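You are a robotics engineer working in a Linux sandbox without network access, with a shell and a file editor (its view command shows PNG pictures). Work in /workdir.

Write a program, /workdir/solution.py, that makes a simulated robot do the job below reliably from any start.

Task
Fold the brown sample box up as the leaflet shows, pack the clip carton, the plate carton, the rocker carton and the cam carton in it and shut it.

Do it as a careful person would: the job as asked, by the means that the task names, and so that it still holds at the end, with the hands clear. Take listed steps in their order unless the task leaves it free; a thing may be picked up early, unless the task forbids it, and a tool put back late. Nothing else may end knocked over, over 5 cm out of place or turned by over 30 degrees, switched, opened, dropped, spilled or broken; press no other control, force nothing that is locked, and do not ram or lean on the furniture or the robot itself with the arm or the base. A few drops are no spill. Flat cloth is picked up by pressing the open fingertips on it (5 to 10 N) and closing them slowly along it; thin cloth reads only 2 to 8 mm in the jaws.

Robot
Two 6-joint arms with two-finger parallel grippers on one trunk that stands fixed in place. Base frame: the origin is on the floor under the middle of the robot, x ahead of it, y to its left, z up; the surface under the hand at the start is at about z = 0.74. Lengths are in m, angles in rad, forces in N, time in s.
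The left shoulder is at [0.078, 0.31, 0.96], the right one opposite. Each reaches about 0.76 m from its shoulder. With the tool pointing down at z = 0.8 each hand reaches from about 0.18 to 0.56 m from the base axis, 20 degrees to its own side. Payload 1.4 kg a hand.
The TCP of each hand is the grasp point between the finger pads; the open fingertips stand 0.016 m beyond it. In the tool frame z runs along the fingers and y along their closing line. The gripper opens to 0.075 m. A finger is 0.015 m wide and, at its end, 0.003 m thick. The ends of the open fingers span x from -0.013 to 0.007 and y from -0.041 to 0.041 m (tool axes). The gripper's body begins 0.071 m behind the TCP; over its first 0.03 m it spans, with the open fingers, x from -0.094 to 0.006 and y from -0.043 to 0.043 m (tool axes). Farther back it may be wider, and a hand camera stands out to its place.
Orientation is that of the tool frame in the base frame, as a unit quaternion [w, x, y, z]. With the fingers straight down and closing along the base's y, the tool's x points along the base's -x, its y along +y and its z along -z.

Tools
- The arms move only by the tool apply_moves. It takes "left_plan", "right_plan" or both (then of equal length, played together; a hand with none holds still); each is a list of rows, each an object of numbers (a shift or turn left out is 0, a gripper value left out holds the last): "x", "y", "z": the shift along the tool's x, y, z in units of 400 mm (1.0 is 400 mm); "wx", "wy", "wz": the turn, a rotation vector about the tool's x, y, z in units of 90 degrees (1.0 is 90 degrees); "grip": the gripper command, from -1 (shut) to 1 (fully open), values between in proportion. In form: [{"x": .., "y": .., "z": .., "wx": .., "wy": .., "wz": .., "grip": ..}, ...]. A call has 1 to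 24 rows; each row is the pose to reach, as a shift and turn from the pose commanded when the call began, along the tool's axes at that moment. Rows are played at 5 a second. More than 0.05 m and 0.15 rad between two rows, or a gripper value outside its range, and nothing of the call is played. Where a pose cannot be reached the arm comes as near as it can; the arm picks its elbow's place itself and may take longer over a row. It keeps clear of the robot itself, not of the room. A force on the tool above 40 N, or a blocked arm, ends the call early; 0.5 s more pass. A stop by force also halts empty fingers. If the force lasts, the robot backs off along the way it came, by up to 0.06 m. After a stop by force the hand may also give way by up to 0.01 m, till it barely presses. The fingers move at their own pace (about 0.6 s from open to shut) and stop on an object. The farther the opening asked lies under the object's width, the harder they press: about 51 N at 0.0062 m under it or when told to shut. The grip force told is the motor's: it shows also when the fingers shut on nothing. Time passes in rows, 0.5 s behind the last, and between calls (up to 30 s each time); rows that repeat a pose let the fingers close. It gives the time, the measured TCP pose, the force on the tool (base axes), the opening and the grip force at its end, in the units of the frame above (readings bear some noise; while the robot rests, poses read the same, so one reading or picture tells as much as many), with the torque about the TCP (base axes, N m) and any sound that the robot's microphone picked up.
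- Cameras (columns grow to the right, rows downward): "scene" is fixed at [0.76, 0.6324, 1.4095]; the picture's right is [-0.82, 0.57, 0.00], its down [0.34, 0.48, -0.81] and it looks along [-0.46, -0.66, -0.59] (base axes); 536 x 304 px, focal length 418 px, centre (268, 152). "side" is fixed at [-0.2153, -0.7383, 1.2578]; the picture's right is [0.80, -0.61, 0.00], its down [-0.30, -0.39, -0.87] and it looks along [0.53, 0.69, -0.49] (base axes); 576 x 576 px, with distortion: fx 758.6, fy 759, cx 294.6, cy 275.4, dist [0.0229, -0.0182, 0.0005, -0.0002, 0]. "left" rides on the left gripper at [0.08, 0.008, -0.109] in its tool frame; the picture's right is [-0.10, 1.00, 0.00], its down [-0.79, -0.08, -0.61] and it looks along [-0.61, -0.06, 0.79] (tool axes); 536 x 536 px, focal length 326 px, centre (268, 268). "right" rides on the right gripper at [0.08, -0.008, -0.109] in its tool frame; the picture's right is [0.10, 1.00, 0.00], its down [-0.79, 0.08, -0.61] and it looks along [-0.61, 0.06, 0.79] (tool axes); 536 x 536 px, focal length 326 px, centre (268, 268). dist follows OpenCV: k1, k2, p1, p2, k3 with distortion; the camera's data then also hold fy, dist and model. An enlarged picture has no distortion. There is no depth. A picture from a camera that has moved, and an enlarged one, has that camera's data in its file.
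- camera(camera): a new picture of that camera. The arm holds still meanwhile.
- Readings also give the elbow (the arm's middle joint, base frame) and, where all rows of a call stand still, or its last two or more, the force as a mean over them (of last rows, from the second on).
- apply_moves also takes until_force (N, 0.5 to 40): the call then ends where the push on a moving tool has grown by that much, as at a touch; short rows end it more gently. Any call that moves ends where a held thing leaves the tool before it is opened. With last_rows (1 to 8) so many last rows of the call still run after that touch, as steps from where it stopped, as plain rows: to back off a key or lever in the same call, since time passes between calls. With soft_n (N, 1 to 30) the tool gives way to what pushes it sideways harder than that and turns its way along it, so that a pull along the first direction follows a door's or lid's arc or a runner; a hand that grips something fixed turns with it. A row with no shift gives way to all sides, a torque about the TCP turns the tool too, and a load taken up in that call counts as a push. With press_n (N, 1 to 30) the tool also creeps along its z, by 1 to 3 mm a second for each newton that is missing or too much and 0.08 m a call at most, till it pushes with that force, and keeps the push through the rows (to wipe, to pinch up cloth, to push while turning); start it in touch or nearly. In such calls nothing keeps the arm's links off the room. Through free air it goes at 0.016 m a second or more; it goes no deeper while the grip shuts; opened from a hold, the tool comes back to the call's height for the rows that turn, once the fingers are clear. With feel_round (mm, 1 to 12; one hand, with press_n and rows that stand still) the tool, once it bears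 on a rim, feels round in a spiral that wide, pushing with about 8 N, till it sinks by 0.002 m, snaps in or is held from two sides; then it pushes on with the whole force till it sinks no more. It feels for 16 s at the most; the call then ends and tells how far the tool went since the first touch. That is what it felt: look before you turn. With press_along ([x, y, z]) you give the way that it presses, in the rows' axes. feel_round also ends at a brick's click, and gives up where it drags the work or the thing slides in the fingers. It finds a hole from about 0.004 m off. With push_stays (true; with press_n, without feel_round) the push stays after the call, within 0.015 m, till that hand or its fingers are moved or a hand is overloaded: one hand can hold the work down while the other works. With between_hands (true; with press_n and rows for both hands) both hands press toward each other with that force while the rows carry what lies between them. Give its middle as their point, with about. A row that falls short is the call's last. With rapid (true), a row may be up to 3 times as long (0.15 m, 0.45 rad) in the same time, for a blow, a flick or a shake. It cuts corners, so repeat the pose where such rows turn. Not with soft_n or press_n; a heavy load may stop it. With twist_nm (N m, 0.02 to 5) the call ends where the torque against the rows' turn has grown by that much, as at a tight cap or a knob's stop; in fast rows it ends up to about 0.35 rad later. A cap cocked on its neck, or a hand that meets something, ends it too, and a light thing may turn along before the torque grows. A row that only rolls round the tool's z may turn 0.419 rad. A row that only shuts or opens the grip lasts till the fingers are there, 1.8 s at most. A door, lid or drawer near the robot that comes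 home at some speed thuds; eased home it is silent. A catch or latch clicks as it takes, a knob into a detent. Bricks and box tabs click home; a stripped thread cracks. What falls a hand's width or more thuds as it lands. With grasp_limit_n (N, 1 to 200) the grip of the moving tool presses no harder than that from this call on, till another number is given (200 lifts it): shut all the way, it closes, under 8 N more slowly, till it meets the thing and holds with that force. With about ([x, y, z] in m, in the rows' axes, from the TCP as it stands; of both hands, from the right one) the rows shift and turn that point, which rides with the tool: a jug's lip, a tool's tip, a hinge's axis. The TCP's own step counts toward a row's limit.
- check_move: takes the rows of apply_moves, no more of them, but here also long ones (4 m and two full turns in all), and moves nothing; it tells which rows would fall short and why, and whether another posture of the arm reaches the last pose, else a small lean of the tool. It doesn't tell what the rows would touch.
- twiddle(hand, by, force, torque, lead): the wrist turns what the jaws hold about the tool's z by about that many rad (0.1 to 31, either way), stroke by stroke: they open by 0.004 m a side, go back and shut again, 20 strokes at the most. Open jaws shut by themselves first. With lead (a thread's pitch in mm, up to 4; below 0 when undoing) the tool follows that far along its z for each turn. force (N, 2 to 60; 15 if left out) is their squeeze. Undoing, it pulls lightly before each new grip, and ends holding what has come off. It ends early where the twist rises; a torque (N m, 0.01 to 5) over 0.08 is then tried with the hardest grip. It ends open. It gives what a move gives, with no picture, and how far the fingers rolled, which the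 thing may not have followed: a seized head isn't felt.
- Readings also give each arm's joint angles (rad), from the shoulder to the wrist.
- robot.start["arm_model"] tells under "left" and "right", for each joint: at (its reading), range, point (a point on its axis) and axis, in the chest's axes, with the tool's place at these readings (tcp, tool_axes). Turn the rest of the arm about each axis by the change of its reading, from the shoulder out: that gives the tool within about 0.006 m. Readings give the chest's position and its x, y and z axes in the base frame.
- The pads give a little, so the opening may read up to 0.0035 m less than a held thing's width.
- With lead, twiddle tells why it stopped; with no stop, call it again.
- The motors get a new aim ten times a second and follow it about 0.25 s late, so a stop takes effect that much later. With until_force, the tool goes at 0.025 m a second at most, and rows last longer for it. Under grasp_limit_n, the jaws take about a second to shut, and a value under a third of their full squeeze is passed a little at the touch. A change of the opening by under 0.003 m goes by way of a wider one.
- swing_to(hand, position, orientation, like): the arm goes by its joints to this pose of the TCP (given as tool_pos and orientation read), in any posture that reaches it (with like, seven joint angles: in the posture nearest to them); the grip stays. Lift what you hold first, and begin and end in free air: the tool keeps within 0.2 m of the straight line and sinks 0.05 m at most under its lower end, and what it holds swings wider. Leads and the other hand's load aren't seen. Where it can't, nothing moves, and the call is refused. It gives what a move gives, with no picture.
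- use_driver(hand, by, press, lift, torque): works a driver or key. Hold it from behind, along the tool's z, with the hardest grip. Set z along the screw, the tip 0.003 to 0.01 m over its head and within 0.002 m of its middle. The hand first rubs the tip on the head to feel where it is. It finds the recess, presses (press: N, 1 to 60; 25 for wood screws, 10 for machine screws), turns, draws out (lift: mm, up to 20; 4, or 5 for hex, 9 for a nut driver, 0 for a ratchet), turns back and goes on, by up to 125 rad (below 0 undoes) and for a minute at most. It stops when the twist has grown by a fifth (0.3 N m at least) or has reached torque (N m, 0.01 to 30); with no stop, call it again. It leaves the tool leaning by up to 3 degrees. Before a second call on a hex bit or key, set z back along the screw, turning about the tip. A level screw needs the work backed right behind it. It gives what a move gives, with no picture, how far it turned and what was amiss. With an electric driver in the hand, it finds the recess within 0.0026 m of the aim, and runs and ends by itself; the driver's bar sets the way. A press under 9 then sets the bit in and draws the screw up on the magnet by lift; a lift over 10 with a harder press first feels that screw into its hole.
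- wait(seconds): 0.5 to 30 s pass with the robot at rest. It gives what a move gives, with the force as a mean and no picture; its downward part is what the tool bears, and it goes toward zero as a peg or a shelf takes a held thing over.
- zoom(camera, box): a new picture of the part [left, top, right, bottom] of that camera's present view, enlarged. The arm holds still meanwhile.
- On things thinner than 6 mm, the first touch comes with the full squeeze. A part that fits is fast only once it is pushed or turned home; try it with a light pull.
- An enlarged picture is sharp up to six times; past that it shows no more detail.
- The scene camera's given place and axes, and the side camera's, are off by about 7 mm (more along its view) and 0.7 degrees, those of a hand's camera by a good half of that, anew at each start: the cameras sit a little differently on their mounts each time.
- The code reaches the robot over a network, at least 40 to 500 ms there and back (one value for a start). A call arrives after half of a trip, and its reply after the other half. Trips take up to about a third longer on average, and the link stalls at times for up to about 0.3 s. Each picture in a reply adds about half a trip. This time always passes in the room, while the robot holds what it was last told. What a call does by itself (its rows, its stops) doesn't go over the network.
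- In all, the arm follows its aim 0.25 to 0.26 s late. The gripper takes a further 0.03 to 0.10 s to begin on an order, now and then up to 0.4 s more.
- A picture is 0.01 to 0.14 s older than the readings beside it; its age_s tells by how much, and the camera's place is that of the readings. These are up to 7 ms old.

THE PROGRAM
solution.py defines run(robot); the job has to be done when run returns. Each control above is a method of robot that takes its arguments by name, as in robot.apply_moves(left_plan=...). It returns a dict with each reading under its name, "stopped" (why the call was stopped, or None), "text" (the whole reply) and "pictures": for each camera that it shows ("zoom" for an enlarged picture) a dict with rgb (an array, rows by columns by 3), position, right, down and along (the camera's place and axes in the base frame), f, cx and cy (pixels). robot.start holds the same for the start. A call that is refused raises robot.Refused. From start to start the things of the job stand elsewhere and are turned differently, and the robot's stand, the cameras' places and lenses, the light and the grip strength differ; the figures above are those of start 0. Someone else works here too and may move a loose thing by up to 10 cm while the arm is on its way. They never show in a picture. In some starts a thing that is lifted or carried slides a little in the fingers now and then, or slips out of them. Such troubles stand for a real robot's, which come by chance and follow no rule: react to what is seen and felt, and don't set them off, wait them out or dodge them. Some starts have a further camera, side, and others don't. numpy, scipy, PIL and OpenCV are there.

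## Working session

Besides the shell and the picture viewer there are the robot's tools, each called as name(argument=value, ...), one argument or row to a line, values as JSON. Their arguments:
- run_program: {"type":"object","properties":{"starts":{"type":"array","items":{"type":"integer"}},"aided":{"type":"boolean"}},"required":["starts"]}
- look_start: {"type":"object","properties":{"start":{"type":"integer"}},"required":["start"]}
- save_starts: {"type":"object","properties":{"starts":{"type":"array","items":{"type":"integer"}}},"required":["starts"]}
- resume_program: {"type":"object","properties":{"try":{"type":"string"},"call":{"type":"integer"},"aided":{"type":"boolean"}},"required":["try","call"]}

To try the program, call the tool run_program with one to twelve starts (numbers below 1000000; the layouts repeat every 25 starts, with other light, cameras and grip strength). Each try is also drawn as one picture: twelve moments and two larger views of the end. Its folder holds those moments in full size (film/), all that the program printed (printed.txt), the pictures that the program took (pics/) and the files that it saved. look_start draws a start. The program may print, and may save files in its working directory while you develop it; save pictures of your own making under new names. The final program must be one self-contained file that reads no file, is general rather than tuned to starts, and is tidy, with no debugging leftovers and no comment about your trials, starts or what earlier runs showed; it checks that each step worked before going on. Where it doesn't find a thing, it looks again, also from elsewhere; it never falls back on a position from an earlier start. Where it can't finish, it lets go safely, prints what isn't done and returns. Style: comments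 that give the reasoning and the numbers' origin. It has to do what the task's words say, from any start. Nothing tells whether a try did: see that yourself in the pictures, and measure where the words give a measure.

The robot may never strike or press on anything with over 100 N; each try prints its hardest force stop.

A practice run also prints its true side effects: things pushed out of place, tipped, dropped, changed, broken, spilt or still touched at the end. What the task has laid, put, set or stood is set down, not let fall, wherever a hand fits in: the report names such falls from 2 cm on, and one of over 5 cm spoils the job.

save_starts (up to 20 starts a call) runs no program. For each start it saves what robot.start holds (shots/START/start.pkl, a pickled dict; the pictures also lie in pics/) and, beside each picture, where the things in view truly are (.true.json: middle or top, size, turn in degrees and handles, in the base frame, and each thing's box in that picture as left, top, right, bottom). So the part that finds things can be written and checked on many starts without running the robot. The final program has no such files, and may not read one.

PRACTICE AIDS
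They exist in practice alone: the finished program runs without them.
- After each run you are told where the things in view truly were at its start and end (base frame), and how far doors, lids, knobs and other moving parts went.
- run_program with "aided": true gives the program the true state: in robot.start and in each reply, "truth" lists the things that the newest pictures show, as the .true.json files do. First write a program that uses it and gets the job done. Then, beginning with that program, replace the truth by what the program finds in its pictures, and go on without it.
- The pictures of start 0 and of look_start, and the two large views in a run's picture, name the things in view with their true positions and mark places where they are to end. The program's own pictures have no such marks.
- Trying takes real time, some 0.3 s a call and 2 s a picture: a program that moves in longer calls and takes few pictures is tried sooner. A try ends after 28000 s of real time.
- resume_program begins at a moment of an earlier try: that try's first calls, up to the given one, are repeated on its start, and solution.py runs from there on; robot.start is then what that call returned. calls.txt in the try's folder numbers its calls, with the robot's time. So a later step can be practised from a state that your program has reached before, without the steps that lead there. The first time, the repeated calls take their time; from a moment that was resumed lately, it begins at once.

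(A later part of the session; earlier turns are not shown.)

```bash
cd /workdir && cat src/70_job.py
```

```text
# ---------------------------------------------------------------- doing a step

class Mover:
    """Takes the arms through free air."""

    def __init__(self, robot):
        self.rig, self.scene = Rig(robot), Scene()
        self.arms = self.rig.arms
        self.planner = Planner(self.arms, self.scene)

    def swing(self, side, goal):
        route = self.planner.route(side, goal)
        if route is None:
            raise Setback(f"no clear way for the {side} arm")
        for q in route:
            self.rig.swing(side, q)

    def make_room(self, side, needed):
        """Take an arm aside if it is near these balls of the other one."""
        if between(self.arms[side].balls[None], needed)[0] < 0.04:
            rests = self.planner.rests(side)
            room = np.minimum(between(balls(side, rests, FULL_GAP), needed) - 0.03,
                              self.planner.free_room(side, rests, FULL_GAP))
            self.swing(side, rests[np.minimum(room, 0.03).argmax()])

    def sweep_of(self, side, frames, keys):
        """The balls of an arm on its way to these keys and at them."""
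        q = joints_for(side, np.array([self.arms[side].pose] + [frame @ k.T for frame in frames for k in keys]))
        return balls(side, np.vstack([np.linspace(q[0], q[1], 5)[1:], q[2:]]), FULL_GAP)

    def approach(self, side, frame, first):
        if first.grip < self.arms[side].grip:
            self.rig.set_grip(side, first.grip)
        self.swing(side, self.arms[side].aim(frame, first))
        self.rig.set_grip(side, first.grip)

    def let_go(self):
        """After a stop: take the force off, open the jaws and lift the hands clear of the work."""
        def gently(arm, T, gap):
            with contextlib.suppress(Setback):
                self.rig.play({arm.side: [(T, gap)]}, 12)

        low = [arm for arm in self.arms.values() if arm.pose[2, 3] < TABLE + 0.1]
        for arm in low:
            gently(arm, arm.reading, arm.grip)
        for arm in sorted(low, key=lambda arm: -arm.gap):
            gap = FULL_GAP if arm.gap > 6 else 12
            gently(arm, arm.command, gap)
            for _ in range(3):
                if arm.pose[2, 3] < TABLE + 0.08:
                    gently(arm, pose(p=Z * (TABLE + 0.11 - arm.pose[2, 3])) @ arm.command, gap)


class Hands:
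    """Both hands at work on one step."""

    FRICTION = 0.45  # of card on this table

    def __init__(self, mover, eyes, step, plan):
        self.mover, self.rig, self.eyes, self.step, self.plan = mover, mover.rig, eyes, step, plan
        self.frame, self.side, self.helper, self.pressing = mover.scene.box, plan.side, OTHER[plan.side], {}
        self.earlier_clicks, self.begun = self.rig.clicks, False

    @property
    def clicked(self):
        return self.rig.clicks > self.earlier_clicks

    def perform(self):
        """Do the step. False if a close look has shown that it must be planned anew."""
        side, way = (self.helper, self.plan.helps[0]) if self.plan.helps else (self.side, self.plan.way)
        self.mover.make_room(OTHER[side], self.mover.sweep_of(side, self.frame @ self.step.moves, [k for _, k in outline_of(way)]))
        self.arrive(side, way)
        if not self.eyes.confirm(side, self.step.name):
            return False
        if self.plan.helps:
            self.put_down(side, way)
            self.arrive(self.side, self.plan.way)
        self.begun = True
        self.step.run(self)
        if self.pressing:
            self.mover.make_room(self.side, self.sweep(self.helper, self.pressing[self.helper], "above"))
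            self.let_up()
        return True

    def sweep(self, side, way, *phases):
        return self.mover.sweep_of(side, [self.frame], [k for phase, k in outline_of(way) if phase in phases or not phases])

    def arrive(self, side, way):
        self.mover.approach(side, self.frame, way.phases["above"][0])

    def go(self, phase, pace=25, **options):
        self.rig.go(self.frame, {self.side: self.plan.way.phases[phase]}, pace, **options)

    def swing(self, phase):
        self.mover.swing(self.side, self.rig.arms[self.side].aim(self.frame, self.plan.way.phases[phase][-1]))

    def expect_gap(self, least):
        if self.rig.arms[self.side].gap < least:
            raise Setback(f"the {self.step.name} is not in the jaws")

    def miss(self, phase, helping=False):
        """By how much (mm) the working hand, or the helping one, misses the last key of a phase."""
        side, way = (self.helper, self.pressing[self.helper]) if helping else (self.side, self.plan.way)
        k = way.phases[phase][-1]
        return (apply(inv(self.frame) @ self.rig.arms[side].pose, k.at) - apply(k.T, k.at)) / MM

    def expect_at(self, phase, within, helping=False):
        if np.linalg.norm(self.miss(phase, helping)) > within:
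            raise Setback(f"the fingers did not get to their place ({phase})")

    def put_down(self, side, way):
        self.pressing[side], (above,), (down,) = way, *way.phases.values()
        if down.grip < above.grip:
            self.rig.go(self.frame, {side: [above._replace(T=down.T)]}, 15)
            self.rig.go(self.frame, {side: [raised(down, 0)] * 3}, 6, grasp_limit_n=30)
        else:
            self.rig.go(self.frame, {side: [raised(down, 10)]})
        self.rig.go(self.frame, {side: [raised(down, 0), down._replace(force=down.force / 4), down]}, 6)

    def press(self, which):
        """The helping hand takes up one of its parts."""
        self.let_up()
        self.arrive(self.helper, self.plan.helps[which])
        self.put_down(self.helper, self.plan.helps[which])

    def bear_down(self, force):
        self.rig.go(self.frame, {self.helper: [self.pressing[self.helper].phases["down"][0]._replace(force=-force * Z)]}, 6)

    def let_up(self):
        keys = {side: [raised(down, 0), *[above._replace(T=down.T)] * 4, above]
                for side, way in self.pressing.items() for (above,), (down,) in [way.phases.values()]}
        self.pressing = {}
        if keys:
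            self.rig.go(self.frame, keys, 15)

    def dismiss(self, *phases):
        """The helping hand lets go and gets out of the way of these phases."""
        self.let_up()
        self.mover.make_room(self.helper, self.sweep(self.side, self.plan.way, *phases))

    def drag(self):
        self.put_down(self.side, self.plan.way)
        self.take_along({side: way.phases["down"][0] for side, way in self.pressing.items()})
        self.let_up()

    def take_along(self, downs):
        """Keep to these keys while their frame makes the step's move.

        The soft arms trail by centimetres, so they are led by the friction to expect and then by what is still missing.
        """
        def reached(side):
            return apply(inv(self.frame) @ self.rig.arms[side].pose, downs[side].at)

        def along(side, part):
            k = downs[side]
            pull = -self.FRICTION * k.force[2] * unit(goals[side] - starts[side])
            return k._replace(T=pose(p=leads[side]) @ blend(np.eye(4), move, part) @ k.T, force=k.force + pull)

        move, starts = self.step.moves[-1], {side: reached(side) for side in downs}
        goals, leads = {side: apply(move, start) for side, start in starts.items()}, dict.fromkeys(downs, np.zeros(3))
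        for parts in (np.linspace(0, 1, 5), [1], [1], [1]):
            self.rig.go(self.frame, {side: [along(side, part) for part in parts] for side in downs}, 8)
            missing = {side: (goals[side] - reached(side)) * (1, 1, 0) for side in downs}
            if not 0.003 < max(map(np.linalg.norm, missing.values())) < 0.05:
                break
            leads = {side: leads[side] + missing[side] for side in downs}
        self.frame = self.frame @ pose(p=-np.mean(list(missing.values()), 0)) @ move
        self.rig.go(self.frame, {side: [k] for side, k in downs.items()}, 10)


# ---------------------------------------------------------------- where to put things

def effort(box, place):
    """How far it is from one place of the box to another, with a turn counted as the way of the blank's ends."""
    return np.dot(apart(box, place), (1, 0.2))


class Layout:
    """Finds places on the table for the box and the cartons."""

    BOX_PLACES = np.array([on_table(*place) for place in itertools.product(
        np.arange(0.26, 0.61, 0.02), np.arange(-0.3, 0.25, 0.03), range(-70, 31, 10))])[::2]
    CARTON_SPOTS = np.array([(x, y, TABLE) for x in np.arange(0.24, 0.68, 0.015) for y in np.arange(-0.5, 0.5, 0.015)])

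    def __init__(self, planner):
        self.planner, self.scene = planner, planner.scene

    def is_free(self, boxes):
        """Whether the box would lie on the table and clear of all that is to stay as it is."""
        def placed(points):
            return points @ np.swapaxes(boxes[:, :3, :3], 1, 2) + boxes[:, None, :3, 3]

        ground, rim = self.scene.ground, placed(rim_points(np.eye(4), self.scene.folds)[::4])
        clear = np.minimum(ground.distance(rim), block_distance(rim, *BEAM)).min(1) > 0.008
        return clear & (ground.on_table(placed(np.outer((0.06, 0, -0.13), Y))) > (0.03, 0.05, 0.02)).all(1)

    def place_for(self, steps):
        """A place for the box at which the first of these steps can be done, and as many as may be after it."""
        def merit(place, room_of):
            total, ease = 0, 1
            for step in steps:
                ease = min(ease, np.interp(room_of(step, place), (0, ROOM_NEEDED, 2 * ROOM_NEEDED, ROOM_WANTED), (0, 0.08, 0.8, 1)))
                total += ease
                if ease < 0.1:
                    break
            return total / (1 + effort(self.scene.box, place))

        def alone(step, place):
            rated = [self.planner.rate(step.choice, side, step, place, step.folds, step.keeps_off) for side in SIDES]
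            return max([-1, *rated[0].room, *rated[1].room])

        # Planning the helping hand is slow, so it is left for the places that the working hand likes.
        steps = steps[:1] + list({step.name: step for step in steps[1:]}.values())
        places = self.BOX_PLACES[self.is_free(self.BOX_PLACES)]
        hopes, merits = np.array([merit(place, alone) for place in places]), np.zeros(len(places))
        for i in np.argsort(-hopes):
            if hopes[i] <= 1.1 * merits.max() or np.count_nonzero(merits > 0.7) > 20:
                break
            merits[i] = merit(places[i], lambda step, place: self.planner.plan(step, place).room)
        if not merits.any():
            raise Setback(f"the {steps[0].name} is out of reach wherever the box lies")
        return places[merits.argmax()]

    def slides_toward(self, goal):
        """Slides with their plans that take the box to a goal, or only a part of the way; those with room first."""
        scene, tight = self.scene, []
        kinds = [Shift] * bool(max(scene.folds["left side"], scene.folds["right side"]) > Shift.STANDING)
        for kind, part in itertools.product(kinds + [Slide] * (not is_locked(scene.folds)), (1, 0.7, 0.5, 0.35, 0.2)):
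            step = kind(scene.folds, blend(np.eye(4), inv(scene.box) @ goal, part))
            plan = self.planner.plan(step, scene.box)
            if plan.room > ROOM_NEEDED:
                yield step, plan
            elif plan.room > 0:
                tight.append((step, plan))
        yield from tight

    def zone(self, step, plan, box):
        """Centres and radii of balls that fill the space which a step takes up just above the table."""
        parts = [(plan.side, plan.way)] + [(OTHER[plan.side], way) for way in plan.helps]
        keys = [(side, stacked([k for _, k in outline_of(way)])) for side, way in parts]
        centres = np.vstack([balls(side, joints_for(side, box @ move @ k.T), k.gap) for side, k in keys for move in step.moves])
        centres, radii = centres.reshape(-1, 3), np.tile(RADII, len(centres))
        if step.name == "box":
            rim = np.vstack([rim_points(box @ blend(*step.moves, part), step.folds)[::3] for part in np.linspace(0.25, 1, 4)])
            centres, radii = np.vstack([centres, rim]), np.r_[radii, np.full(len(rim), 0.008)]
        low = centres[:, 2] - radii < TABLE + 0.03
        return centres[low], radii[low]

    def moves_of(self, name, merit_of):
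        """Steps with their plans that take a carton to free spots on the table, the best spots first."""
        scene, spots = self.scene, self.CARTON_SPOTS
        source, others = scene.cartons[name], [(9, 9, 9)] + [T[:3, 3] for other, T in scene.cartons.items() if other != name]
        to_box = distance_to(footprint(folded(scene.box, scene.folds)))

        def room(points):
            return np.minimum.reduce([scene.ground.on_table(points), scene.ground.clearance(points),
                                      sample(to_box, cells_of(points)), cdist(points, others).min(1) - 0.035])

        def reach(points):
            return np.min([np.linalg.norm((points - base)[..., :2], axis=-1) for base in ARM_BASE.values()], 0)

        spots = spots[room(spots) > 0.045]
        awkward = np.maximum(abs(reach(spots) - 0.35) - 0.1, 0) + 0.1 * np.linalg.norm(spots - source[:3, 3], axis=1)
        merits = merit_of(spots) + np.minimum(room(spots), 0.07) - awkward
        spots = [spots[i] for i in np.argsort(-merits) if np.isfinite(merits[i])]
        spots = spots[:30:3] + spots[30::1 + len(spots) // 30]
        carries = (Carry(scene.folds, name, inv(scene.box) @ source, inv(scene.box) @ on_table(*spot[:2], yaw))
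                   for spot in spots for yaw in (0, -45, 45))
        drags = (Drag(scene.folds, name, inv(scene.box) @ source, inv(scene.box) @ pose(source[:3, :3], spot), scene.box)
                 for spot in sorted(spots, key=lambda spot: np.linalg.norm(spot - source[:3, 3]) + 3 * max(reach(spot), 0.48))
                 if reach(spot) < reach(source[:3, 3]) - 0.03 and room(np.linspace(source[:3, 3], spot, 12)[3:]).min() > 0.025)
        here = inv(scene.box) @ source
        can_grip = self.planner.plan(Carry(scene.folds, name, here, here), scene.box).room > ROOM_NEEDED
        for step in itertools.chain(carries if can_grip else (), drags):
            plan = self.planner.plan(step, scene.box)
            if plan.room > ROOM_NEEDED:
                yield step, plan

    def cleared(self, step, plan):
        """A step with its plan, or first a move for a carton that is in its way; None if there is no room for that."""
        def merit_of(spots):
            room = (cdist(spots[:, :2], centres[:, :2]) - radii).min(1)
            return np.where(room > 0.04, np.minimum(room, 0.12), -np.inf)

        centres, radii = self.zone(step, plan, self.scene.box)
        blocking = [name for name, carton in self.scene.cartons.items()
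                    if name not in self.scene.packed and carton_distance(centres, radii, carton).min(initial=1) < 0.003]
        return next((move for name in blocking for move in self.moves_of(name, merit_of)), None) if blocking else (step, plan)

    def packing(self):
        """The next move toward having all the cartons in the box."""
        scene, packed = self.scene, self.scene.packed
        slots = [pose(p=np.array((*slot, CARD)) * MM) for slot in SLOTS]
        slots.sort(key=lambda slot: min([1] + [apart(slot, carton)[0] for carton in packed.values()]))
        slots = slots[len(packed):]

        def stowing(name, source, box=scene.box):
            steps = [Carry(scene.folds, name, inv(box) @ source, slot) for slot in slots]
            return min(((step, self.planner.plan(step, box)) for step in steps), key=lambda move: move[1].cost)

        def nearness(spots):
            return -np.linalg.norm(spots - scene.box[:3, 3], axis=-1) / 2

        loose = sorted(scene.cartons.keys() - packed.keys(), key=lambda name: -nearness(scene.cartons[name][:3, 3]))
        if not loose:
            raise Setback("not found: " + ", ".join(scene.missing))
        for least in (ROOM_NEEDED, 0):
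            for name in loose:
                step, plan = stowing(name, scene.cartons[name])
                if plan.room > least:
                    return step, plan
            for name in loose:
                for step, plan in itertools.islice(self.moves_of(name, nearness), 25):
                    if isinstance(step, Drag) or stowing(name, scene.box @ step.target)[1].room > 2 * ROOM_NEEDED:
                        return step, plan
        for place in sorted(self.BOX_PLACES[self.is_free(self.BOX_PLACES)], key=lambda place: effort(scene.box, place))[10::8]:
            if stowing(loose[0], scene.cartons[loose[0]], place)[1].room > 2 * ROOM_NEEDED:
                for move in filter(None, itertools.starmap(self.cleared, self.slides_toward(place))):
                    return move
        raise Setback("out of reach: " + ", ".join(loose))


# ---------------------------------------------------------------- the job

class Job:
    MOST_STEPS, MOST_SETBACKS = 130, 6  # about 55 steps are usual

    def __init__(self, robot):
        self.mover = Mover(robot)
        self.scene, self.planner = self.mover.scene, self.mover.planner
        self.eyes, self.layout = Eyes(self.mover), Layout(self.planner)
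        self.place, self.slack, self.tried, self.has_bearings = None, dict(FLAT), [], False

    def plan(self, step):
        """A step that has to be repeated is done in another way than before, if a good one is left."""
        for name, index in self.tried:
            step.choice.dislike[index if name == step.name else []] += 0.006
        return self.planner.plan(step, self.scene.box)

    def options(self, steps):
        """Ways to get on with the first of these steps: on the spot, or after sliding the box."""
        here = self.plan(steps[0])
        if here.room > ROOM_NEEDED:
            yield steps[0], here
        if self.place is None or self.planner.plan(steps[0], self.place).room < ROOM_NEEDED:
            self.place = self.layout.place_for(steps)
        if effort(self.scene.box, self.place) > 0.01 or here.room < 0:
            yield from self.layout.slides_toward(self.place)
        if here.room > 0:
            yield steps[0], here

    def choose(self, steps):
        if isinstance(steps[0], Shut) and len(self.scene.packed) < len(CARTON_COLOURS):
            for name in self.scene.missing:
                self.eyes.search_for(name)
            return self.layout.packing()
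        for step, plan in self.options(steps):
            if move := self.layout.cleared(step, plan):
                return move
        raise Setback(f"there is no room to work on the {steps[0].name}")

    def attempt(self, step, plan):
        """Do a step, and see what has come of it."""
        scene, hands, done = self.scene, Hands(self.mover, self.eyes, step, plan), False
        try:
            if not hands.perform():
                return
            done = True
        except Setback as setback:
            print(f"Setback at the {step.name}: {setback}")
            self.mover.let_go()
        guesses = []
        if step.name in scene.cartons:
            places = [scene.cartons[step.name], scene.box @ step.target]
            scene.cartons[step.name] = places[done]
            self.eyes.look_at_carton(step.name, places[not done], blend(*places, 0.5))
        elif hands.begun:
            guesses.append(numbers_of(scene.box, scene.folds))
            scene.folds.update(step.result)
            scene.move_box(scene.box @ step.moves[-1])
            if step.sprung:
                # Until a look tells better, the arms keep clear of where the card would have sprung to.
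                guesses.append(numbers_of(scene.box, scene.folds))
                scene.folds.update(step.sprung)
        if step.name in PANELS and not self.eyes.alarmed:
            self.slack[step.name] = min(self.slack[step.name] + 1.5 * step.final, 9)
            if not (done and isinstance(step, Pinch)):
                self.tried += [(step.name, i) for i, way in enumerate(step.choice.ways) if way is plan.way]
        if step.name not in CARTON_COLOURS or not done:
            self.eyes.look_at_box(guesses, list(step.result) if hands.begun else [])

    def work(self):
        if self.has_bearings:
            self.eyes.look_at_box([], loose(self.scene.folds))
        else:
            self.eyes.get_bearings()
            self.has_bearings = True
        for _ in range(self.MOST_STEPS):
            if steps := agenda(self.scene.folds, self.slack):
                self.attempt(*self.choose(steps))

    def finish(self):
        """Take the hands away, and tell what is left undone."""
        self.mover.let_go()
        for side in SIDES:
            with contextlib.suppress(Setback):
                self.mover.swing(side, self.planner.rests(side)[4])
        left = [f"the {name} is not packed" for name in CARTON_COLOURS if name not in self.scene.packed]
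        left += dict.fromkeys(f"the {step.name} is not folded home" for step in agenda(self.scene.folds, self.slack))
        print("Not done: " + "; ".join(left) if left else "The box is folded, packed and shut.")


def run(robot):
    job = Job(robot)
    try:
        for _ in range(Job.MOST_SETBACKS):
            try:
                job.work()
                break
            except Setback as setback:
                print(f"Setback: {setback}")
                job.mover.let_go()
    finally:
        job.finish()
```

```bash
cd /workdir && cat src/62_track.py src/65_scene.py
```

```text
# ---------------------------------------------------------------- the box's shape, as seen

def make_panel_map():
    """Which panel lies at each millimetre of the flat blank, counted from 1."""
    numbers = np.zeros((640, 640), np.uint8)
    for i, panel in enumerate(PANELS.values()):
        cv2.fillPoly(numbers, [np.int32(panel.outline[:, ::-1].round() + 320)], i + 1)
    return numbers


PANEL_MAP = make_panel_map()


def panel_at(points):
    x, y, _ = np.moveaxis(np.clip(points / MM + 320.5, 0, 639).astype(int), -1, 0)
    return PANEL_MAP[x, y]


def cut_points(name):
    """Points along a panel's cut edges, each with one a little farther along and one a little outside."""
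    here, ahead = np.moveaxis(np.mean(np.split(EDGES[name], 2), 0), 1, 0)
    out = np.cross(ahead - here, Z)
    joined = [i + 1 for i, (other, panel) in enumerate(PANELS.items()) if name == panel.parent or other == PANELS[name].parent]
    return np.stack([here, ahead, here + out], 1)[~np.isin(panel_at(here + 2 * out), joined)]


CUTS = {name: cut_points(name) for name in PANELS}


class Shape:
    """The box in one place and state of folding, as far as cameras are concerned."""

    def __init__(self, numbers):
        self.box, self.folds = on_table(*numbers[:3]), dict(zip(PANELS, numbers[3:]))
        self.folds.update(dict.fromkeys(hidden(self.folds), 90.0))
        self.poses = self.box @ np.array(list(panel_poses(self.folds).values()))

    def placed(self, points):
        return [apply(T, own.reshape(-1, 3)) for T, own in zip(self.poses, points.values())]

    def cuts(self):
        return np.vstack(self.placed(CUTS)).reshape(-1, 3, 3)

    def cuts_in(self, view):
        """Which cut points face a camera with no panel in between, their pixels, and the pixels to a mm along the edge."""
        eye, (here, ahead, outside) = view.camera[:3, 3], np.moveaxis(self.cuts, 1, 0)
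        which = np.flatnonzero(dot(unit(eye - here), outside - here) > 0.15 * MM)
        local = (np.vstack([eye, here[which]]) - self.poses[:, None, :3, 3]) @ self.poses[:, :3, :3] - CARD / 2 * MM * Z
        rays = local[:, :1] - local[:, 1:]
        part = -local[:, 1:, 2] / (rays[..., 2] + 1e-9)
        met = panel_at(local[:, 1:] + part[..., None] * rays) == np.arange(1, len(PANELS) + 1)[:, None]
        which = which[~(met & (part > 0.003)).any(0)]
        pixels = view.pixels(here[which])
        return which, pixels, view.pixels(ahead[which]) - pixels

    def likeness(self, view, with_cuts=True):
        """How well the shape explains a view, in pixels of card. A cut edge counts like a strip 8 pixels wide."""
        total = view.covered(view.card, self.placed(SLABS))
        if with_cuts:
            _, pixels, along = self.cuts_in(view)
            strokes = np.int32(np.clip(np.stack([pixels - 2.5 * along, pixels + 2.5 * along], 1), -1e4, 1e4) * 16)
            total += 3 * sum_over(cv2.polylines(np.zeros_like(view.free), strokes, False, 1, 2, shift=4), view.ridges)
        return total

    def doubt(self, view):
        """The share of the shape's rim, as a view shows it, where the card stops short or reaches farther."""
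        mask, near, far = view.silhouette(self.placed(SLABS)), np.ones((7, 7)), np.ones((25, 25))
        inside, outside = cv2.erode(mask, near) - cv2.erode(mask, far), cv2.dilate(mask, far) - cv2.dilate(mask, near)
        wrong = sum_over(inside, np.uint8(view.table) * view.free) + sum_over(outside, np.uint8(view.card > 0.5))
        return wrong / (sum_over(inside | outside, view.free) / 2 + 500)

    def match_cuts(self, view, reach):
        """Like View.match, for the cut edges that stand clear of the table."""
        which, pixels, along = self.cuts_in(view)
        normals, steps = unit(along)[:, ::-1] * (1, -1), np.arange(-reach - 1, reach + 1.1, 0.5)
        across = pixels[:, None] + steps[:, None] * normals[:, None]
        profiles = np.mean([sample(view.ridges, across + mm * along[:, None]) for mm in (-3, -1, 1, 3)], 0)
        distance = steps[profiles.argmax(1)]
        found = (profiles.max(1) > 0.2) & (abs(distance) <= reach) & (self.cuts[which, 0, 2] > TABLE + 0.008)
        return which[found], (pixels + distance[:, None] * normals)[found], normals[found]


def numbers_of(box, folds):
    return np.r_[place_of(box), [folds[name] for name in PANELS]]


def refine(views, numbers, spread, reaches):
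    """Fit the box's numbers to its edges, letting each camera be a little off. Returns them and their spread."""
    def residuals(values):
        shape = Shape(values[:len(numbers)])
        for view, camera, turn in zip(views, cameras, values[len(numbers):].reshape(-1, 2)):
            view.camera = camera @ pose(rot((*turn, 0)))
        return np.r_[misfit(views, rims, np.vstack(shape.placed(EDGES))[::2]), 0.7 * misfit(views, cuts, shape.cuts[:, 0])]

    cameras = [view.arm.camera_pose(view.q) for view in views]
    values = expected = np.r_[numbers, np.zeros(2 * len(views))]
    for reach in reaches:
        shape = Shape(values[:len(numbers)])
        rims = [view.match(shape.box, shape.folds, reach) for view in views]
        cuts = [shape.match_cuts(view, reach) for view in views]
        values, left = adjust(residuals, values, expected, np.r_[spread, [0.005] * 2 * len(views)], reach / 6)
        residuals(values)
    return values[:len(numbers)], left[:len(numbers)]


def likeness(views, numbers, with_cuts=True):
    shape = Shape(numbers)
    return sum(shape.likeness(view, with_cuts) for view in views)


def scanned(views, numbers, *names, step=4):
    """The numbers with those angles of some panels that suit the views best."""
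    places = [3 + list(PANELS).index(name) for name in names]
    tries = [numbers]
    for angles in itertools.product(*(range(0, 94 if name in STOPS_SQUARE else 122, step) for name in names)):
        tries.append(numbers.copy())
        tries[-1][places] = angles
    return max(tries, key=lambda tried: likeness(views, tried) - 6 * min(abs(tried - numbers).max(), 25))


def fit_lid(view, box, folds):
    """The folds of a box whose lid is on its way down, from the view of the hand that is on the lid."""
    def moved(ahead, lid, flap):
        return numbers_of(box @ pose(p=Y * ahead * MM), {**folds, "back wall": 88, "lid": lid, "lid flap": flap})

    tries = itertools.starmap(moved, itertools.product((-12, -6, 0, 6), range(58, 91, 4), range(30, 121, 6)))
    numbers = max(tries, key=lambda tried: likeness([view], tried))
    spread = np.r_[0.004, 0.004, 1.5, [5 if name in ("back wall", "lid", "lid flap") else 0.01 for name in PANELS]]
    for reaches in ((14, 8), (6, 3)):
        numbers = refine([view], scanned([view], numbers, "lid flap", step=2), spread, reaches)[0]
    return Shape(numbers).folds


def fit_shape(views, guesses, unsure):
    """The box's numbers and their spread, from some guesses at them and the panels that may stand at any angle."""
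    def doubt(numbers):
        shape = Shape(numbers)
        return sum(shape.doubt(view) for view in views)

    def placed(numbers):
        def moved(by):
            return numbers + np.r_[rot(Z * numbers[2] * DEG) @ by, 0 * numbers[3:]]

        return moved(climb(lambda by: likeness(views, moved(by), False), np.zeros(3), (0.024, 0.024, 8), 4)[0])

    def roughly(numbers):
        # The lid hangs on two creases, and neither can be told without the other.
        if "lid" in unsure:
            numbers = scanned(views, numbers, "back wall", "lid", step=15)
        numbers = min(numbers, placed(numbers), key=doubt)
        return scanned(views, numbers, "back wall", "lid", step=9) if "lid" in unsure else numbers

    numbers = max(map(roughly, guesses), key=lambda tried: likeness(views, tried))
    for reaches in ((10, 5), (5, 3)):
        for name in unsure:
            if name not in hidden(Shape(numbers).folds):
                numbers = scanned(views, numbers, name)
        folds = Shape(numbers).folds
        give = [0 if name in hidden(folds) else 8 if name in unsure else 2 * (folds[name] > 5) for name in PANELS]
        numbers, spread = refine(views, numbers, np.r_[0.02, 0.02, 5, give] + 1e-3, reaches)
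    return numbers, spread

# ---------------------------------------------------------------- looking

def lookouts(arm):
    """Some thousand postures from which a hand's camera looks down at the table."""
    low, high = (-1.3, -0.6, 0.6, math.pi - 1.1, -0.8, -1.9), (1.3, 1.3, 2.7, math.pi + 0.5, 0.8, 1.9)
    q = np.random.default_rng(0).uniform(low, high, (30000, 6))
    q[:, 3] -= q[:, 1] + q[:, 2]  # what was drawn is the hand's whole pitch
    x, _, z = chain(arm.side, q)[2][:, :3, 3].T
    return q[(joint_room(q) > 0.1) & (x > 0.2) & (z > TABLE + 0.1) & (z < TABLE + 0.42)]


class Scene:
    """What is known of the things on the table."""

    def __init__(self):
        self.ground, self.box, self.folds, self.cartons = Unknown, on_table(0.4, 0, 0), dict(FLAT), {}

    @property
    def packed(self):
        """The cartons that lie in the box, with their poses in its frame."""
        local = {name: inv(self.box) @ carton for name, carton in self.cartons.items()}
        return {name: T for name, T in local.items() if is_locked(self.folds) and abs(T[:2, 3]).max() < HALF_BASE * MM}

    @property
    def missing(self):
        return [name for name in CARTON_COLOURS if name not in self.cartons]

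    @property
    def shape(self):
        return Shape(numbers_of(self.box, self.folds))

    def move_box(self, box):
        self.cartons.update({name: box @ T for name, T in self.packed.items()})
        self.box = box


class Eyes:
    """Takes the hands' cameras to where they see best, and keeps the scene up to date."""

    def __init__(self, mover):
        self.mover, self.arms, self.scene = mover, mover.arms, mover.scene
        self.lookouts = {side: lookouts(arm) for side, arm in self.arms.items()}
        self.alarmed = False

    def picture(self, side):
        picture = self.mover.rig.call("camera", camera=side)["pictures"][side]
        return View(self.arms[side], self.arms[OTHER[side]], picture)

    def in_sight(self, side, points):
        """For each lookout: which points it has in the clear part of its picture, and where its camera is."""
        arm = self.arms[side]
        cameras = arm.camera_pose(self.lookouts[side])
        pixels, depths = arm.project(cameras, points)
        aside, row = abs(pixels[..., 0] - arm.centre[0]), pixels[..., 1]
        steep = unit(cameras[:, None, :3, 3] - points)[..., 2] > 0.5
        return (depths > 0.1) & (aside < 255) & (row > 12) & (row < FINGERTIP_ROW + aside / 4) & steep, cameras[:, :3, 3]

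    def look_from(self, side, merits, target=None):
        """A view from the best lookout that the arm can get to."""
        postures = self.lookouts[side][np.argsort(-merits)[:1500]]
        postures = postures[self.mover.planner.free_room(side, postures, FULL_GAP, alone=True) > 0.025]
        for q in postures[:20]:
            try:
                needed = balls(side, np.linspace(self.arms[side].q, q, 5)[1:], FULL_GAP)
                if target is not None:
                    needed = np.vstack([needed, needed[-1:] + 0.7 * (target - needed[-1, 0])])
                self.mover.make_room(OTHER[side], needed)
                self.mover.swing(side, q)
                return self.picture(side)
            except Setback:
                self.mover.let_go()
        raise Setback(f"the {side} camera can't get a view")

    def survey(self):
        """Views that together cover all within reach."""
        spots = np.array([(x, y, TABLE) for x in np.arange(0.2, 0.9, 0.05) for y in np.arange(-0.7, 0.75, 0.05)])
        spots = spots[np.hypot(spots[:, 0], np.maximum(abs(spots[:, 1]) - 0.25, 0)) < 0.87]
        views, wanted = [], np.ones(len(spots))
        for side in SIDES * 3:
            self.mover.rig.set_grip(side, 4)
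            sight = self.in_sight(side, spots)[0]
            views.append(self.look_from(side, sight @ wanted))
            wanted *= 1 - 0.8 * sample(views[-1].free, views[-1].pixels(spots))
        return views

    def align(self, views, matches):
        """Take the newest views into the calibration, first roughly and then ever more finely."""
        scene, new = self.scene, views[len(matches):]
        for reach in (24, 12, 5, 3):
            shifts = [view.offset(folded(scene.box, FLAT), 80) if reach == 24 else 0 for view in new]
            found = [view.match(scene.box, FLAT, reach, shift) for view, shift in zip(new, shifts)]
            scene.box = calibrate(self.arms, views, matches + found, scene.box, reach / 6)
        matches += found

    def calibrating_views(self):
        """Find the blank, and learn the arms' errors from many views of it."""
        scene, views, matches = self.scene, self.survey(), []
        scene.box, share = find_box(views, FLAT, range(-180, 180, 6))
        if share < 0.3:
            raise Setback("the blank is not in sight")
        self.align(views, matches)
        scene.ground = Ground(views, scene.box, folded(scene.box, FLAT))
        rim = np.vstack(folded(scene.box, FLAT))[::3]
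        for side in SIDES:
            sight, places = self.in_sight(side, rim[rim[:, 0] > 0.17])
            good = np.minimum(sight.mean(1), 0.6) * 20 - 10 * np.maximum(places[:, 2] - TABLE - 0.3, 0)
            for _ in range(10):
                # The less a posture is like the earlier ones, the more it tells.
                novelty = cdist(self.lookouts[side], [view.q for view in views if view.arm.side == side], "seuclidean",
                                V=self.lookouts[side].var(0)).min(1)
                views.append(self.look_from(side, good + novelty))
                self.align(views, matches)
        scene.box = calibrate(self.arms, views, [view.match(scene.box, FLAT, 3) for view in views], scene.box, 0.5)
        if sum(scene.shape.doubt(view) > 0.2 for view in views) > 1:
            raise Setback("the views of the blank disagree; it may have been moved")
        return views

    def get_bearings(self):
        scene = self.scene
        for arm in self.arms.values():
            arm.set_errors(USUAL_ERRORS)
        views = self.calibrating_views()
        scene.cartons = {name: carton for name in CARTON_COLOURS if (carton := find_carton(views, name)) is not None}
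        for name in scene.missing:
            self.search_for(name)
        own_things = folded(scene.box, FLAT) + [apply(carton, 1.4 * CARTON_CORNERS) for carton in scene.cartons.values()]
        scene.ground = Ground(views, scene.box, own_things)

    def views_of(self, points, most):
        """Ever more views of some points, each from another direction."""
        middle, views = points.mean(0), []
        sights = {side: self.in_sight(side, points) for side in SIDES}
        while len(views) < most:
            merits = {}
            for side, (sight, places) in sights.items():
                directions, earlier = unit(places - middle), [-Z] + [unit(view.camera[:3, 3] - middle) for view in views]
                novelty = np.minimum(cdist(directions, earlier).min(1), 0.7)
                effort = 8 * np.linalg.norm(places - middle, axis=1) + 0.2 * abs(self.lookouts[side] - self.arms[side].q).max(1)
                merits[side] = 10 * sight.mean(1) + 4 * novelty + 2 * directions[:, 2] - effort
            side = max(SIDES, key=lambda side: merits[side].max())
            views.append(self.look_from(side, merits[side], middle))
            yield views

    def look_at_box(self, guesses, unsure):
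        """Look from ever more sides until the box's place and the angles of the unsure panels are known."""
        scene = self.scene
        corners = dict(zip(PANELS, scene.shape.placed(SLABS)))
        points = np.vstack([own[::4] for own in corners.values()] + [corners[name] for name in unsure[:1] * 4])
        guesses = [numbers_of(scene.box, scene.folds), *guesses]
        enough = np.r_[0.0012, 0.0012, 0.5, [2.5 if name in unsure[:1] else np.inf for name in PANELS]]
        for views in itertools.islice(self.views_of(points[points[:, 0] > BEAM[1, 0]], 5), 1, None):
            numbers, spread = fit_shape(views, guesses, unsure)
            shape = Shape(numbers)
            doubt = np.mean([shape.doubt(view) for view in views])
            if doubt < 0.08 and (spread < enough).all():
                break
            if doubt > 0.08:
                guesses += [numbers, numbers_of(find_box(views, shape.folds, numbers[2] + np.arange(-60, 61, 6))[0], shape.folds)]
                unsure = list(dict.fromkeys(unsure + loose(shape.folds)))
        if doubt > 0.25:
            scene.move_box(find_box(self.survey(), scene.folds, range(-180, 180, 6))[0])
            raise Setback("the box doesn't look as it should")
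        scene.move_box(shape.box)
        scene.folds = shape.folds
        self.note_cartons(views)

    def note_cartons(self, views):
        """Bring up to date the loose cartons that these views show, and forget those whose places are bare."""
        cartons = self.scene.cartons
        for name in cartons.keys() - self.scene.packed.keys():
            found, spot = find_carton(views, name, cartons[name]), apply(cartons[name], CARTON_CORNERS * (0.6, 0.6, 1))
            if found is not None:
                cartons[name] = found
            elif any(view.sees(spot).all() and sample(np.float32(view.table), view.pixels(spot)).mean() > 0.6 for view in views):
                self.look_at_carton(name)

    def look_at_carton(self, name, *other_places):
        """Look for a carton where it should be, then at the other places, then everywhere."""
        for near in (self.scene.cartons[name], *other_places):
            for views in self.views_of(apply(near, CARTON_CORNERS * (3, 4, 1)), 3):
                if (found := find_carton(views[-1:], name, near)) is not None:
                    self.scene.cartons[name] = found
                    return
        del self.scene.cartons[name]
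        self.search_for(name)

    def search_for(self, name):
        """Look over the whole table, and closer at whatever has a carton's colour."""
        for spot in spots_of(self.survey(), name)[:4]:
            near = on_table(*spot, 0)
            for views in self.views_of(apply(near, CARTON_CORNERS * (3, 4, 1)), 2):
                if (found := find_carton(views, name, near)) is not None:
                    self.scene.cartons[name] = found
                    return

    def confirm(self, side, name):
        """With a hand just above its work: whether the box and the carton that is named still lie as was seen."""
        scene, view = self.scene, self.picture(side)
        if name in scene.cartons:
            carton, found = scene.cartons[name], find_carton([view], name, scene.cartons[name])
            if found is None:
                raise Setback(f"the {name} is gone")
            scene.cartons[name] = found
            return apart(carton, found)[0] < 0.004 and abs(wrap(place_of(found)[2] - place_of(carton)[2], 180)) < 8
        shape = Shape(refine([view], numbers_of(scene.box, scene.folds), np.r_[0.008, 0.008, 2, [0.01] * len(PANELS)], (14, 6, 3))[0])
        alarmed = apart(shape.box, scene.box)[0] > 0.011 or shape.doubt(view) > 0.15
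        # A second alarm right after the box was looked at again is this one view's fault.
        self.alarmed = alarmed and not self.alarmed
        if self.alarmed:
            raise Setback("the box has been moved")
        return True
```

```bash
cd /workdir && cat exp/dev.py exp/aid.py exp/x.py exp/y.py; cat res.py; cat t41.py; cat lg.py; ls runs | tail -20
```

```text
import pickle,time,traceback
TXT=open('texts.txt','w'); LOG=open('log.txt','w'); PK=open('shots.pkl','wb')
np.set_printoptions(precision=3,suppress=True,linewidth=200)
def log(*a):
    print(' '.join(map(str,a)).replace("'",'').replace('right ','R').replace('left ','L').replace('np.float64','').replace(' carton','').replace('. ',' ').replace('.]',']'),file=LOG); LOG.flush()
TRUTH={}; NOW=[0]; CALLS=[0]; TAG=['']; JOB=[]
_call=Rig.call
def take(r):
    NOW[0]=r.get('time',NOW[0])
    for t in r.get('truth',[]): TRUTH[t['name'].replace('brown sample box','').strip()]=dict(t,t=NOW[0])
def dump(**d): pickle.dump(d,PK); PK.flush()
def state(): s=JOB[0].scene; return dict(box=s.box,folds=dict(s.folds),cartons=dict(s.cartons))
def call(self,name,**a):
    try: r=_call(self,name,**a)
    except Setback as e: log('  REFUSED',e,a.get('hand'),*[x.q.round(2) for x in self.arms.values()],np.round(a.get('like',0),2)); raise
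    CALLS[0]+=1; take(r)
    print(CALLS[0],name,r['text'],file=TXT,flush=True)
    for l in r['text'].split('\n'):
        if not l.startswith(('left_','right_','time','chest','taken','left joints','right joints','stops so')) and 'times; it has' not in l: log('  NOTE',l[:160])
    if r.get('pictures') and a['camera'] in SIDES:
        dump(kind='shot',cam=a['camera'],pic=r['pictures'][a['camera']],read={h:(x.q,x.gap) for h,x in self.arms.items()},truth=dict(TRUTH),t=NOW[0],tag=TAG[0],call=CALLS[0],**state())
    return r
Rig.call=call
def angles(age=0): return {k:v['now'] for k,v in TRUTH.items() if 'now' in v and v['t']>=NOW[0]-age}
def true_box():
    b=TRUTH['']; return on_table(*b['centre'][:2],b['yaw']-180)
SEEN={}
def changes(A,SEEN=SEEN,tol=2.5):
    d={k:round(v) for k,v in A.items() if abs(v-SEEN.get(k,0))>tol}; SEEN.update(d); return d
FIXED={}
def zoom(job,cam,at=(0,0,30),size=0.35):
    rig=job.mover.rig
    if cam not in FIXED: FIXED[cam]=rig.call('camera',camera=cam)['pictures'][cam]
    c=FIXED[cam]; p=apply(job.scene.box,np.array(at)*MM)
    d=np.array([c['right'],c['down'],c['along']])@(p-c['position']); u,v=c['cx']+c['f']*d[0]/d[2],c['cy']+c['f']*d[1]/d[2]
    H,W=c['rgb'].shape[:2]; b=min(H/2,c['f']*size/2/d[2]); a=b*W/H
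    u=np.clip(u,a,W-a); v=np.clip(v,b,H-b)
    rig.call('zoom',camera=cam,box=[int(u-a),int(v-b),int(u+a),int(v+b)])
FILM={}; PHASE=['']
def ints(v): return ','.join(str(int(round(x))) for x in v)
def state_of(h,side,k):
    arm=h.rig.arms[side]; Bi=inv(h.frame)
    return f'err {ints((apply(Bi@arm.pose,k.at)-apply(k.T,k.at))/MM)} gap {arm.gap:.0f}/{k.gap:.0f} sq {arm.squeeze:.0f} F {ints(Bi[:3,:3]@arm.force)}'
def slid(h):
    if '' not in TRUTH or TRUTH['']['t']<NOW[0]: return ''
    d=place_of(inv(h.frame)@GAUGE[0]@true_box())*(1e3,1e3,1); return 'box '+ints(d) if abs(d).max()>2.5 else ''
_go=Hands.go
def go(self,phase,*a,**k):
    PHASE[0]=phase; _go(self,phase,*a,**k); more=''
    f=FILM.get(type(self.step).__name__+'.'+phase)
    if f: zoom(JOB[0],*f); more=changes(angles(),PHASE_SEEN,1.5); more=f'{more} {slid(self)}'
    log(f'    {phase}:',state_of(self,self.side,self.plan.way.phases[phase][-1]),more)
Hands.go=go; PHASE_SEEN={}
def describe(w):
    R=list(w.phases.values())[1][0].T; return f'cam {bearing(R[:,0]):.0f} lean {math.acos(-R[2,2]*.99999)/DEG:.0f}>{bearing(-R[:,2]):.0f} x{R[0,3]/MM:.0f}'
def pl(T): return ints(place_of(T)*(1000,1000,1))
_attempt=Job.attempt; _perform=Hands.perform
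def perform(self):
    PHASE[0]='approach'
    try: r=_perform(self)
    except Setback as e: log('  SETBACK',PHASE[0],str(e)[:90]); raise
    if not r: log('  REPLAN')
    return r
Hands.perform=perform
def attempt(self,step,plan):
    to=self.scene.box@step.moves[-1] if step.name=='box' else self.scene.box@step.target if hasattr(step,'target') else None
    log(f'#{CALLS[0]} {type(step).__name__} {step.name} {plan.side[0]}{plan.room/MM:.0f}',describe(plan.way),'|',*map(describe,plan.helps),'' if to is None else 'to '+pl(to))
    dump(kind='step',type=type(step).__name__,name=step.name,result=step.result,call=CALLS[0],**state()); TAG[0]=step.name
    _attempt(self,step,plan); s=self.scene
    log('  =>',pl(s.cartons[step.name]) if step.name in s.cartons else pl(s.box),changes(s.folds),extra(self))
def extra(job):
    if '' not in TRUTH: return ''
    s=job.scene; d=(place_of(s.box)-place_of(GAUGE[0]@true_box()))*(1e3,1e3,1); d[2]=wrap(d[2]); A=angles(12)
    bad={k:round(v) for k,v in A.items() if abs(v-s.folds[k])>4.5 and k not in hidden(s.folds)}
    return (f'OFF {ints(d)} ' if TRUTH['']['t']>NOW[0]-12 and (np.hypot(*d[:2])>5.5 or abs(d[2])>1.5) else '')+(f'TRUE {bad}' if bad else '')
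Job.attempt=attempt
_bearings=Eyes.get_bearings
def bearings(self):
    _bearings(self); dump(kind='cal',errors={h:a.errors for h,a in self.arms.items()},ground=vars(self.scene.ground),**state()); log('box',pl(self.scene.box),{n:pl(c) for n,c in self.scene.cartons.items()})
    if '' in TRUTH: GAUGE[0]=pose(p=self.scene.box[:3,3]-true_box()[:3,3])
Eyes.get_bearings=bearings; GAUGE=[np.eye(4)]
_run=run; _init=Job.__init__; _print=print; _work=Job.work; _fit=fit_shape
def init(self,robot): _init(self,robot); JOB.append(self)
Job.__init__=init
def work(self):
    try: _work(self)
    except Setback as e: log('WORK',e); raise
Job.work=work
def fit_shape(views,guesses,unsure):
    n,left=_fit(views,guesses,unsure); log(f'    look {len(views)}:',[round(Shape(n).doubt(v),2) for v in views],(left[:3]*(1e3,1e3,1)).round(1),[(round(n[3+i]),round(left[3+i],1)) for i in map(list(PANELS).index,unsure[:3])]); return n,left
EXTRA=[0]
class Enough(Exception): pass
def run(robot):
    if not all(h in robot.start.get('pictures',{}) for h in SIDES):
        pics={}
        for h in SIDES: r=robot.camera(camera=h); pics[h]=r['pictures'][h]
        robot.start.update(robot.wait(seconds=0.5)); robot.start['pictures']=pics; EXTRA[0]=3
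    take(robot.start); dump(kind='start',start=robot.start); t=time.time()
    try: _run(robot)
    except Enough as e: log('GAVE UP',e)
    except Exception: log(traceback.format_exc())
    log(f'end {NOW[0]:.0f}s real {time.time()-t:.0f}s calls {CALLS[0]}')
COUNT={}; T0=time.time(); BUDGET=[3300]
_attempt2=Job.attempt
def attempt2(self,step,plan):
    k=(type(step).__name__,step.name); COUNT[k]=COUNT.get(k,0)+1
    if COUNT[k]>{'Pinch':10,'Slide':10,'Shift':8,'Carry':8,'Drag':6,'Shut':1,'Roll':3}.get(k[0],4) or time.time()-T0>BUDGET[0]: raise Enough(f'too many {k}')
    _attempt2(self,step,plan)
Job.attempt=attempt2

for p in 'Roll.raise Roll.over Roll.tuck Roll.shut Shut.wings Shut.lower Shut.curl Shut.tuck Shut.enter Shut.home Shut.hover'.split(): FILM[p]=('scene',(0,0,40),0.3)
def along_of(h):
    k=h.plan.way.phases['lower'][0]; a=h.rig.arms[h.side]; at=np.array([k.at[0],np.sign(k.at[1])*a.gap/2*MM,k.at[2]])
    p=apply(inv(GAUGE[0]@true_box())@a.pose,at)/MM; return math.hypot(p[1]+76.5,p[2]-46.5)
_go2=Hands.go
def go2(self,phase,*a,**k):
    _go2(self,phase,*a,**k)
    if isinstance(self.step,Shut) and 'Shut.'+phase in FILM:
        if phase in('lower','curl','tuck','hover'): TAG[0]='own '+phase; self.rig.call('camera',camera=self.side); TAG[0]='lid'
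        log(f'        along {along_of(self):.0f}/{self.step.along:.0f}',{k:round(v) for k,v in angles(1).items() if k in('lid','lid flap','back wall')})
Hands.go=go2

_attempt3=Job.attempt
def attempt3(self,step,plan):
    if 'wing' in step.name or isinstance(step,Ear): raise Enough('next')
    _attempt3(self,step,plan)
Job.attempt=attempt3
Job.finish=lambda self: None
Job.MOST_SETBACKS=1
"""res.py run:call ...: write exp/state.py with what the program knew at those calls; picked by the robot's time"""
from off import *
import base64,zlib
ALL={}
for a in sys.argv[1:]:
    run,call=a.split(':'); call=int(call); S={'call':call}
    for r in records(run):
        if r['kind']=='cal': S['errors']=r['errors']; S['ground']={k:np.float16(np.minimum(v,.2)) if isinstance(v,np.ndarray) else v for k,v in r['ground'].items()}
        if r.get('call',1e9)<=call: S.update({k:r[k] for k in('box','folds','cartons')})
    t=[float(l.split()[1]) for l in open(f'runs/{run}/calls.txt') if l.split()[0]==str(call)][0]; ALL[t]=S; print(a,t)
open('exp/state.py','w').write(f'''import base64,zlib
STATES=pickle.loads(zlib.decompress(base64.b64decode({base64.b64encode(zlib.compress(pickle.dumps(ALL)))!r})))
def _bearings(self):
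    STATE=STATES[min(STATES,key=lambda t:abs(t-NOW[0]))]
    s=self.scene; s.box,s.folds,s.cartons=STATE['box'],STATE['folds'],STATE['cartons']; s.ground=Ground.__new__(Ground); CALLS[0]=STATE['call']+EXTRA[0]; SEEN.update(s.folds); PHASE_SEEN.update(s.folds)
    vars(s.ground).update({{k:np.float32(v) if isinstance(v,np.ndarray) else v for k,v in STATE['ground'].items()}})
    for h,a in self.arms.items(): a.set_errors(STATE['errors'][h])
''')
from ds import *
import off
ims=[]; _r=off.refine; LAST=[0]
def rf(*a): o=_r(*a); LAST[0]=o[0]; return o
off.refine=rf
for run in sys.argv[1:]:
  for r in records(run):
    if r['kind']=='start':
        class R: start=r['start']
        job=Job(R)
    if r['kind']=='cal': [job.mover.arms[h].set_errors(r['errors'][h]) for h in SIDES]
    if r['kind']=='shot' and r['tag'].startswith('own'):
        v=view_of(job,r); t=time.time(); f=fit_lid(v,r['box'],r['folds']); K=('back wall','lid','lid flap')
        print(r['tag'],[round(f[k]) for k in K],[round(r['truth'][k]['now']) for k in K[1:]],f'{time.time()-t:.1f}s')
        im=v.rgb[...,::-1].copy(); im[v.free==0]//=2
        for p in Shape(LAST[0]).cuts_in(v)[1]: cv2.circle(im,tuple(np.int32(np.clip(p,-9,999)).tolist()),2,(0,255,0),-1)
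        ims.append(cv2.resize(im[:350],(330,216),interpolation=cv2.INTER_AREA))
ims=ims[:12]; ims+=[ims[0]*0]*(-len(ims)%4); cv2.imwrite('v/m.png',np.vstack([np.hstack(ims[i:i+4]) for i in range(0,len(ims),4)]))
"""lg.py run [pattern]: one line a step; phases for steps that match the pattern"""
import sys,glob,re
for d in sorted(glob.glob(f'runs/{sys.argv[1]}')):
    print('=====',d); pat=sys.argv[2] if len(sys.argv)>2 else None
    for b in re.split(r'\n(?=#|GAVE|end|DONE|Trace|WORK)',open(d+'/log.txt').read()):
        L=b.strip().split('\n')
        if pat:
            if re.search(pat,L[0]): print('\n'.join(l for l in L if len(sys.argv)<4 or not l.startswith('    ') or re.search(sys.argv[3],l)))
        elif L[0].startswith('Trace'): print(b[-700:])
        elif L[0].startswith('box'): print(L[0][:20])
        else: print(re.sub(r' cam .*?(?= to |$)','',L[0]),*[l.strip()[:70 if 'SETB' in l else 200] for l in L[1:] if not l.startswith('    ') and 'NOTE stopped' not in l])
056_start11
057_start11
058_start11
058_start12
058_start22
058_start5
058_start6
058_start9
059_start100
059_start101
059_start102
059_start103
059_start107
059_start108
059_start110
059_start113
060_start107
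061_start102
062_start107
063_start107
```

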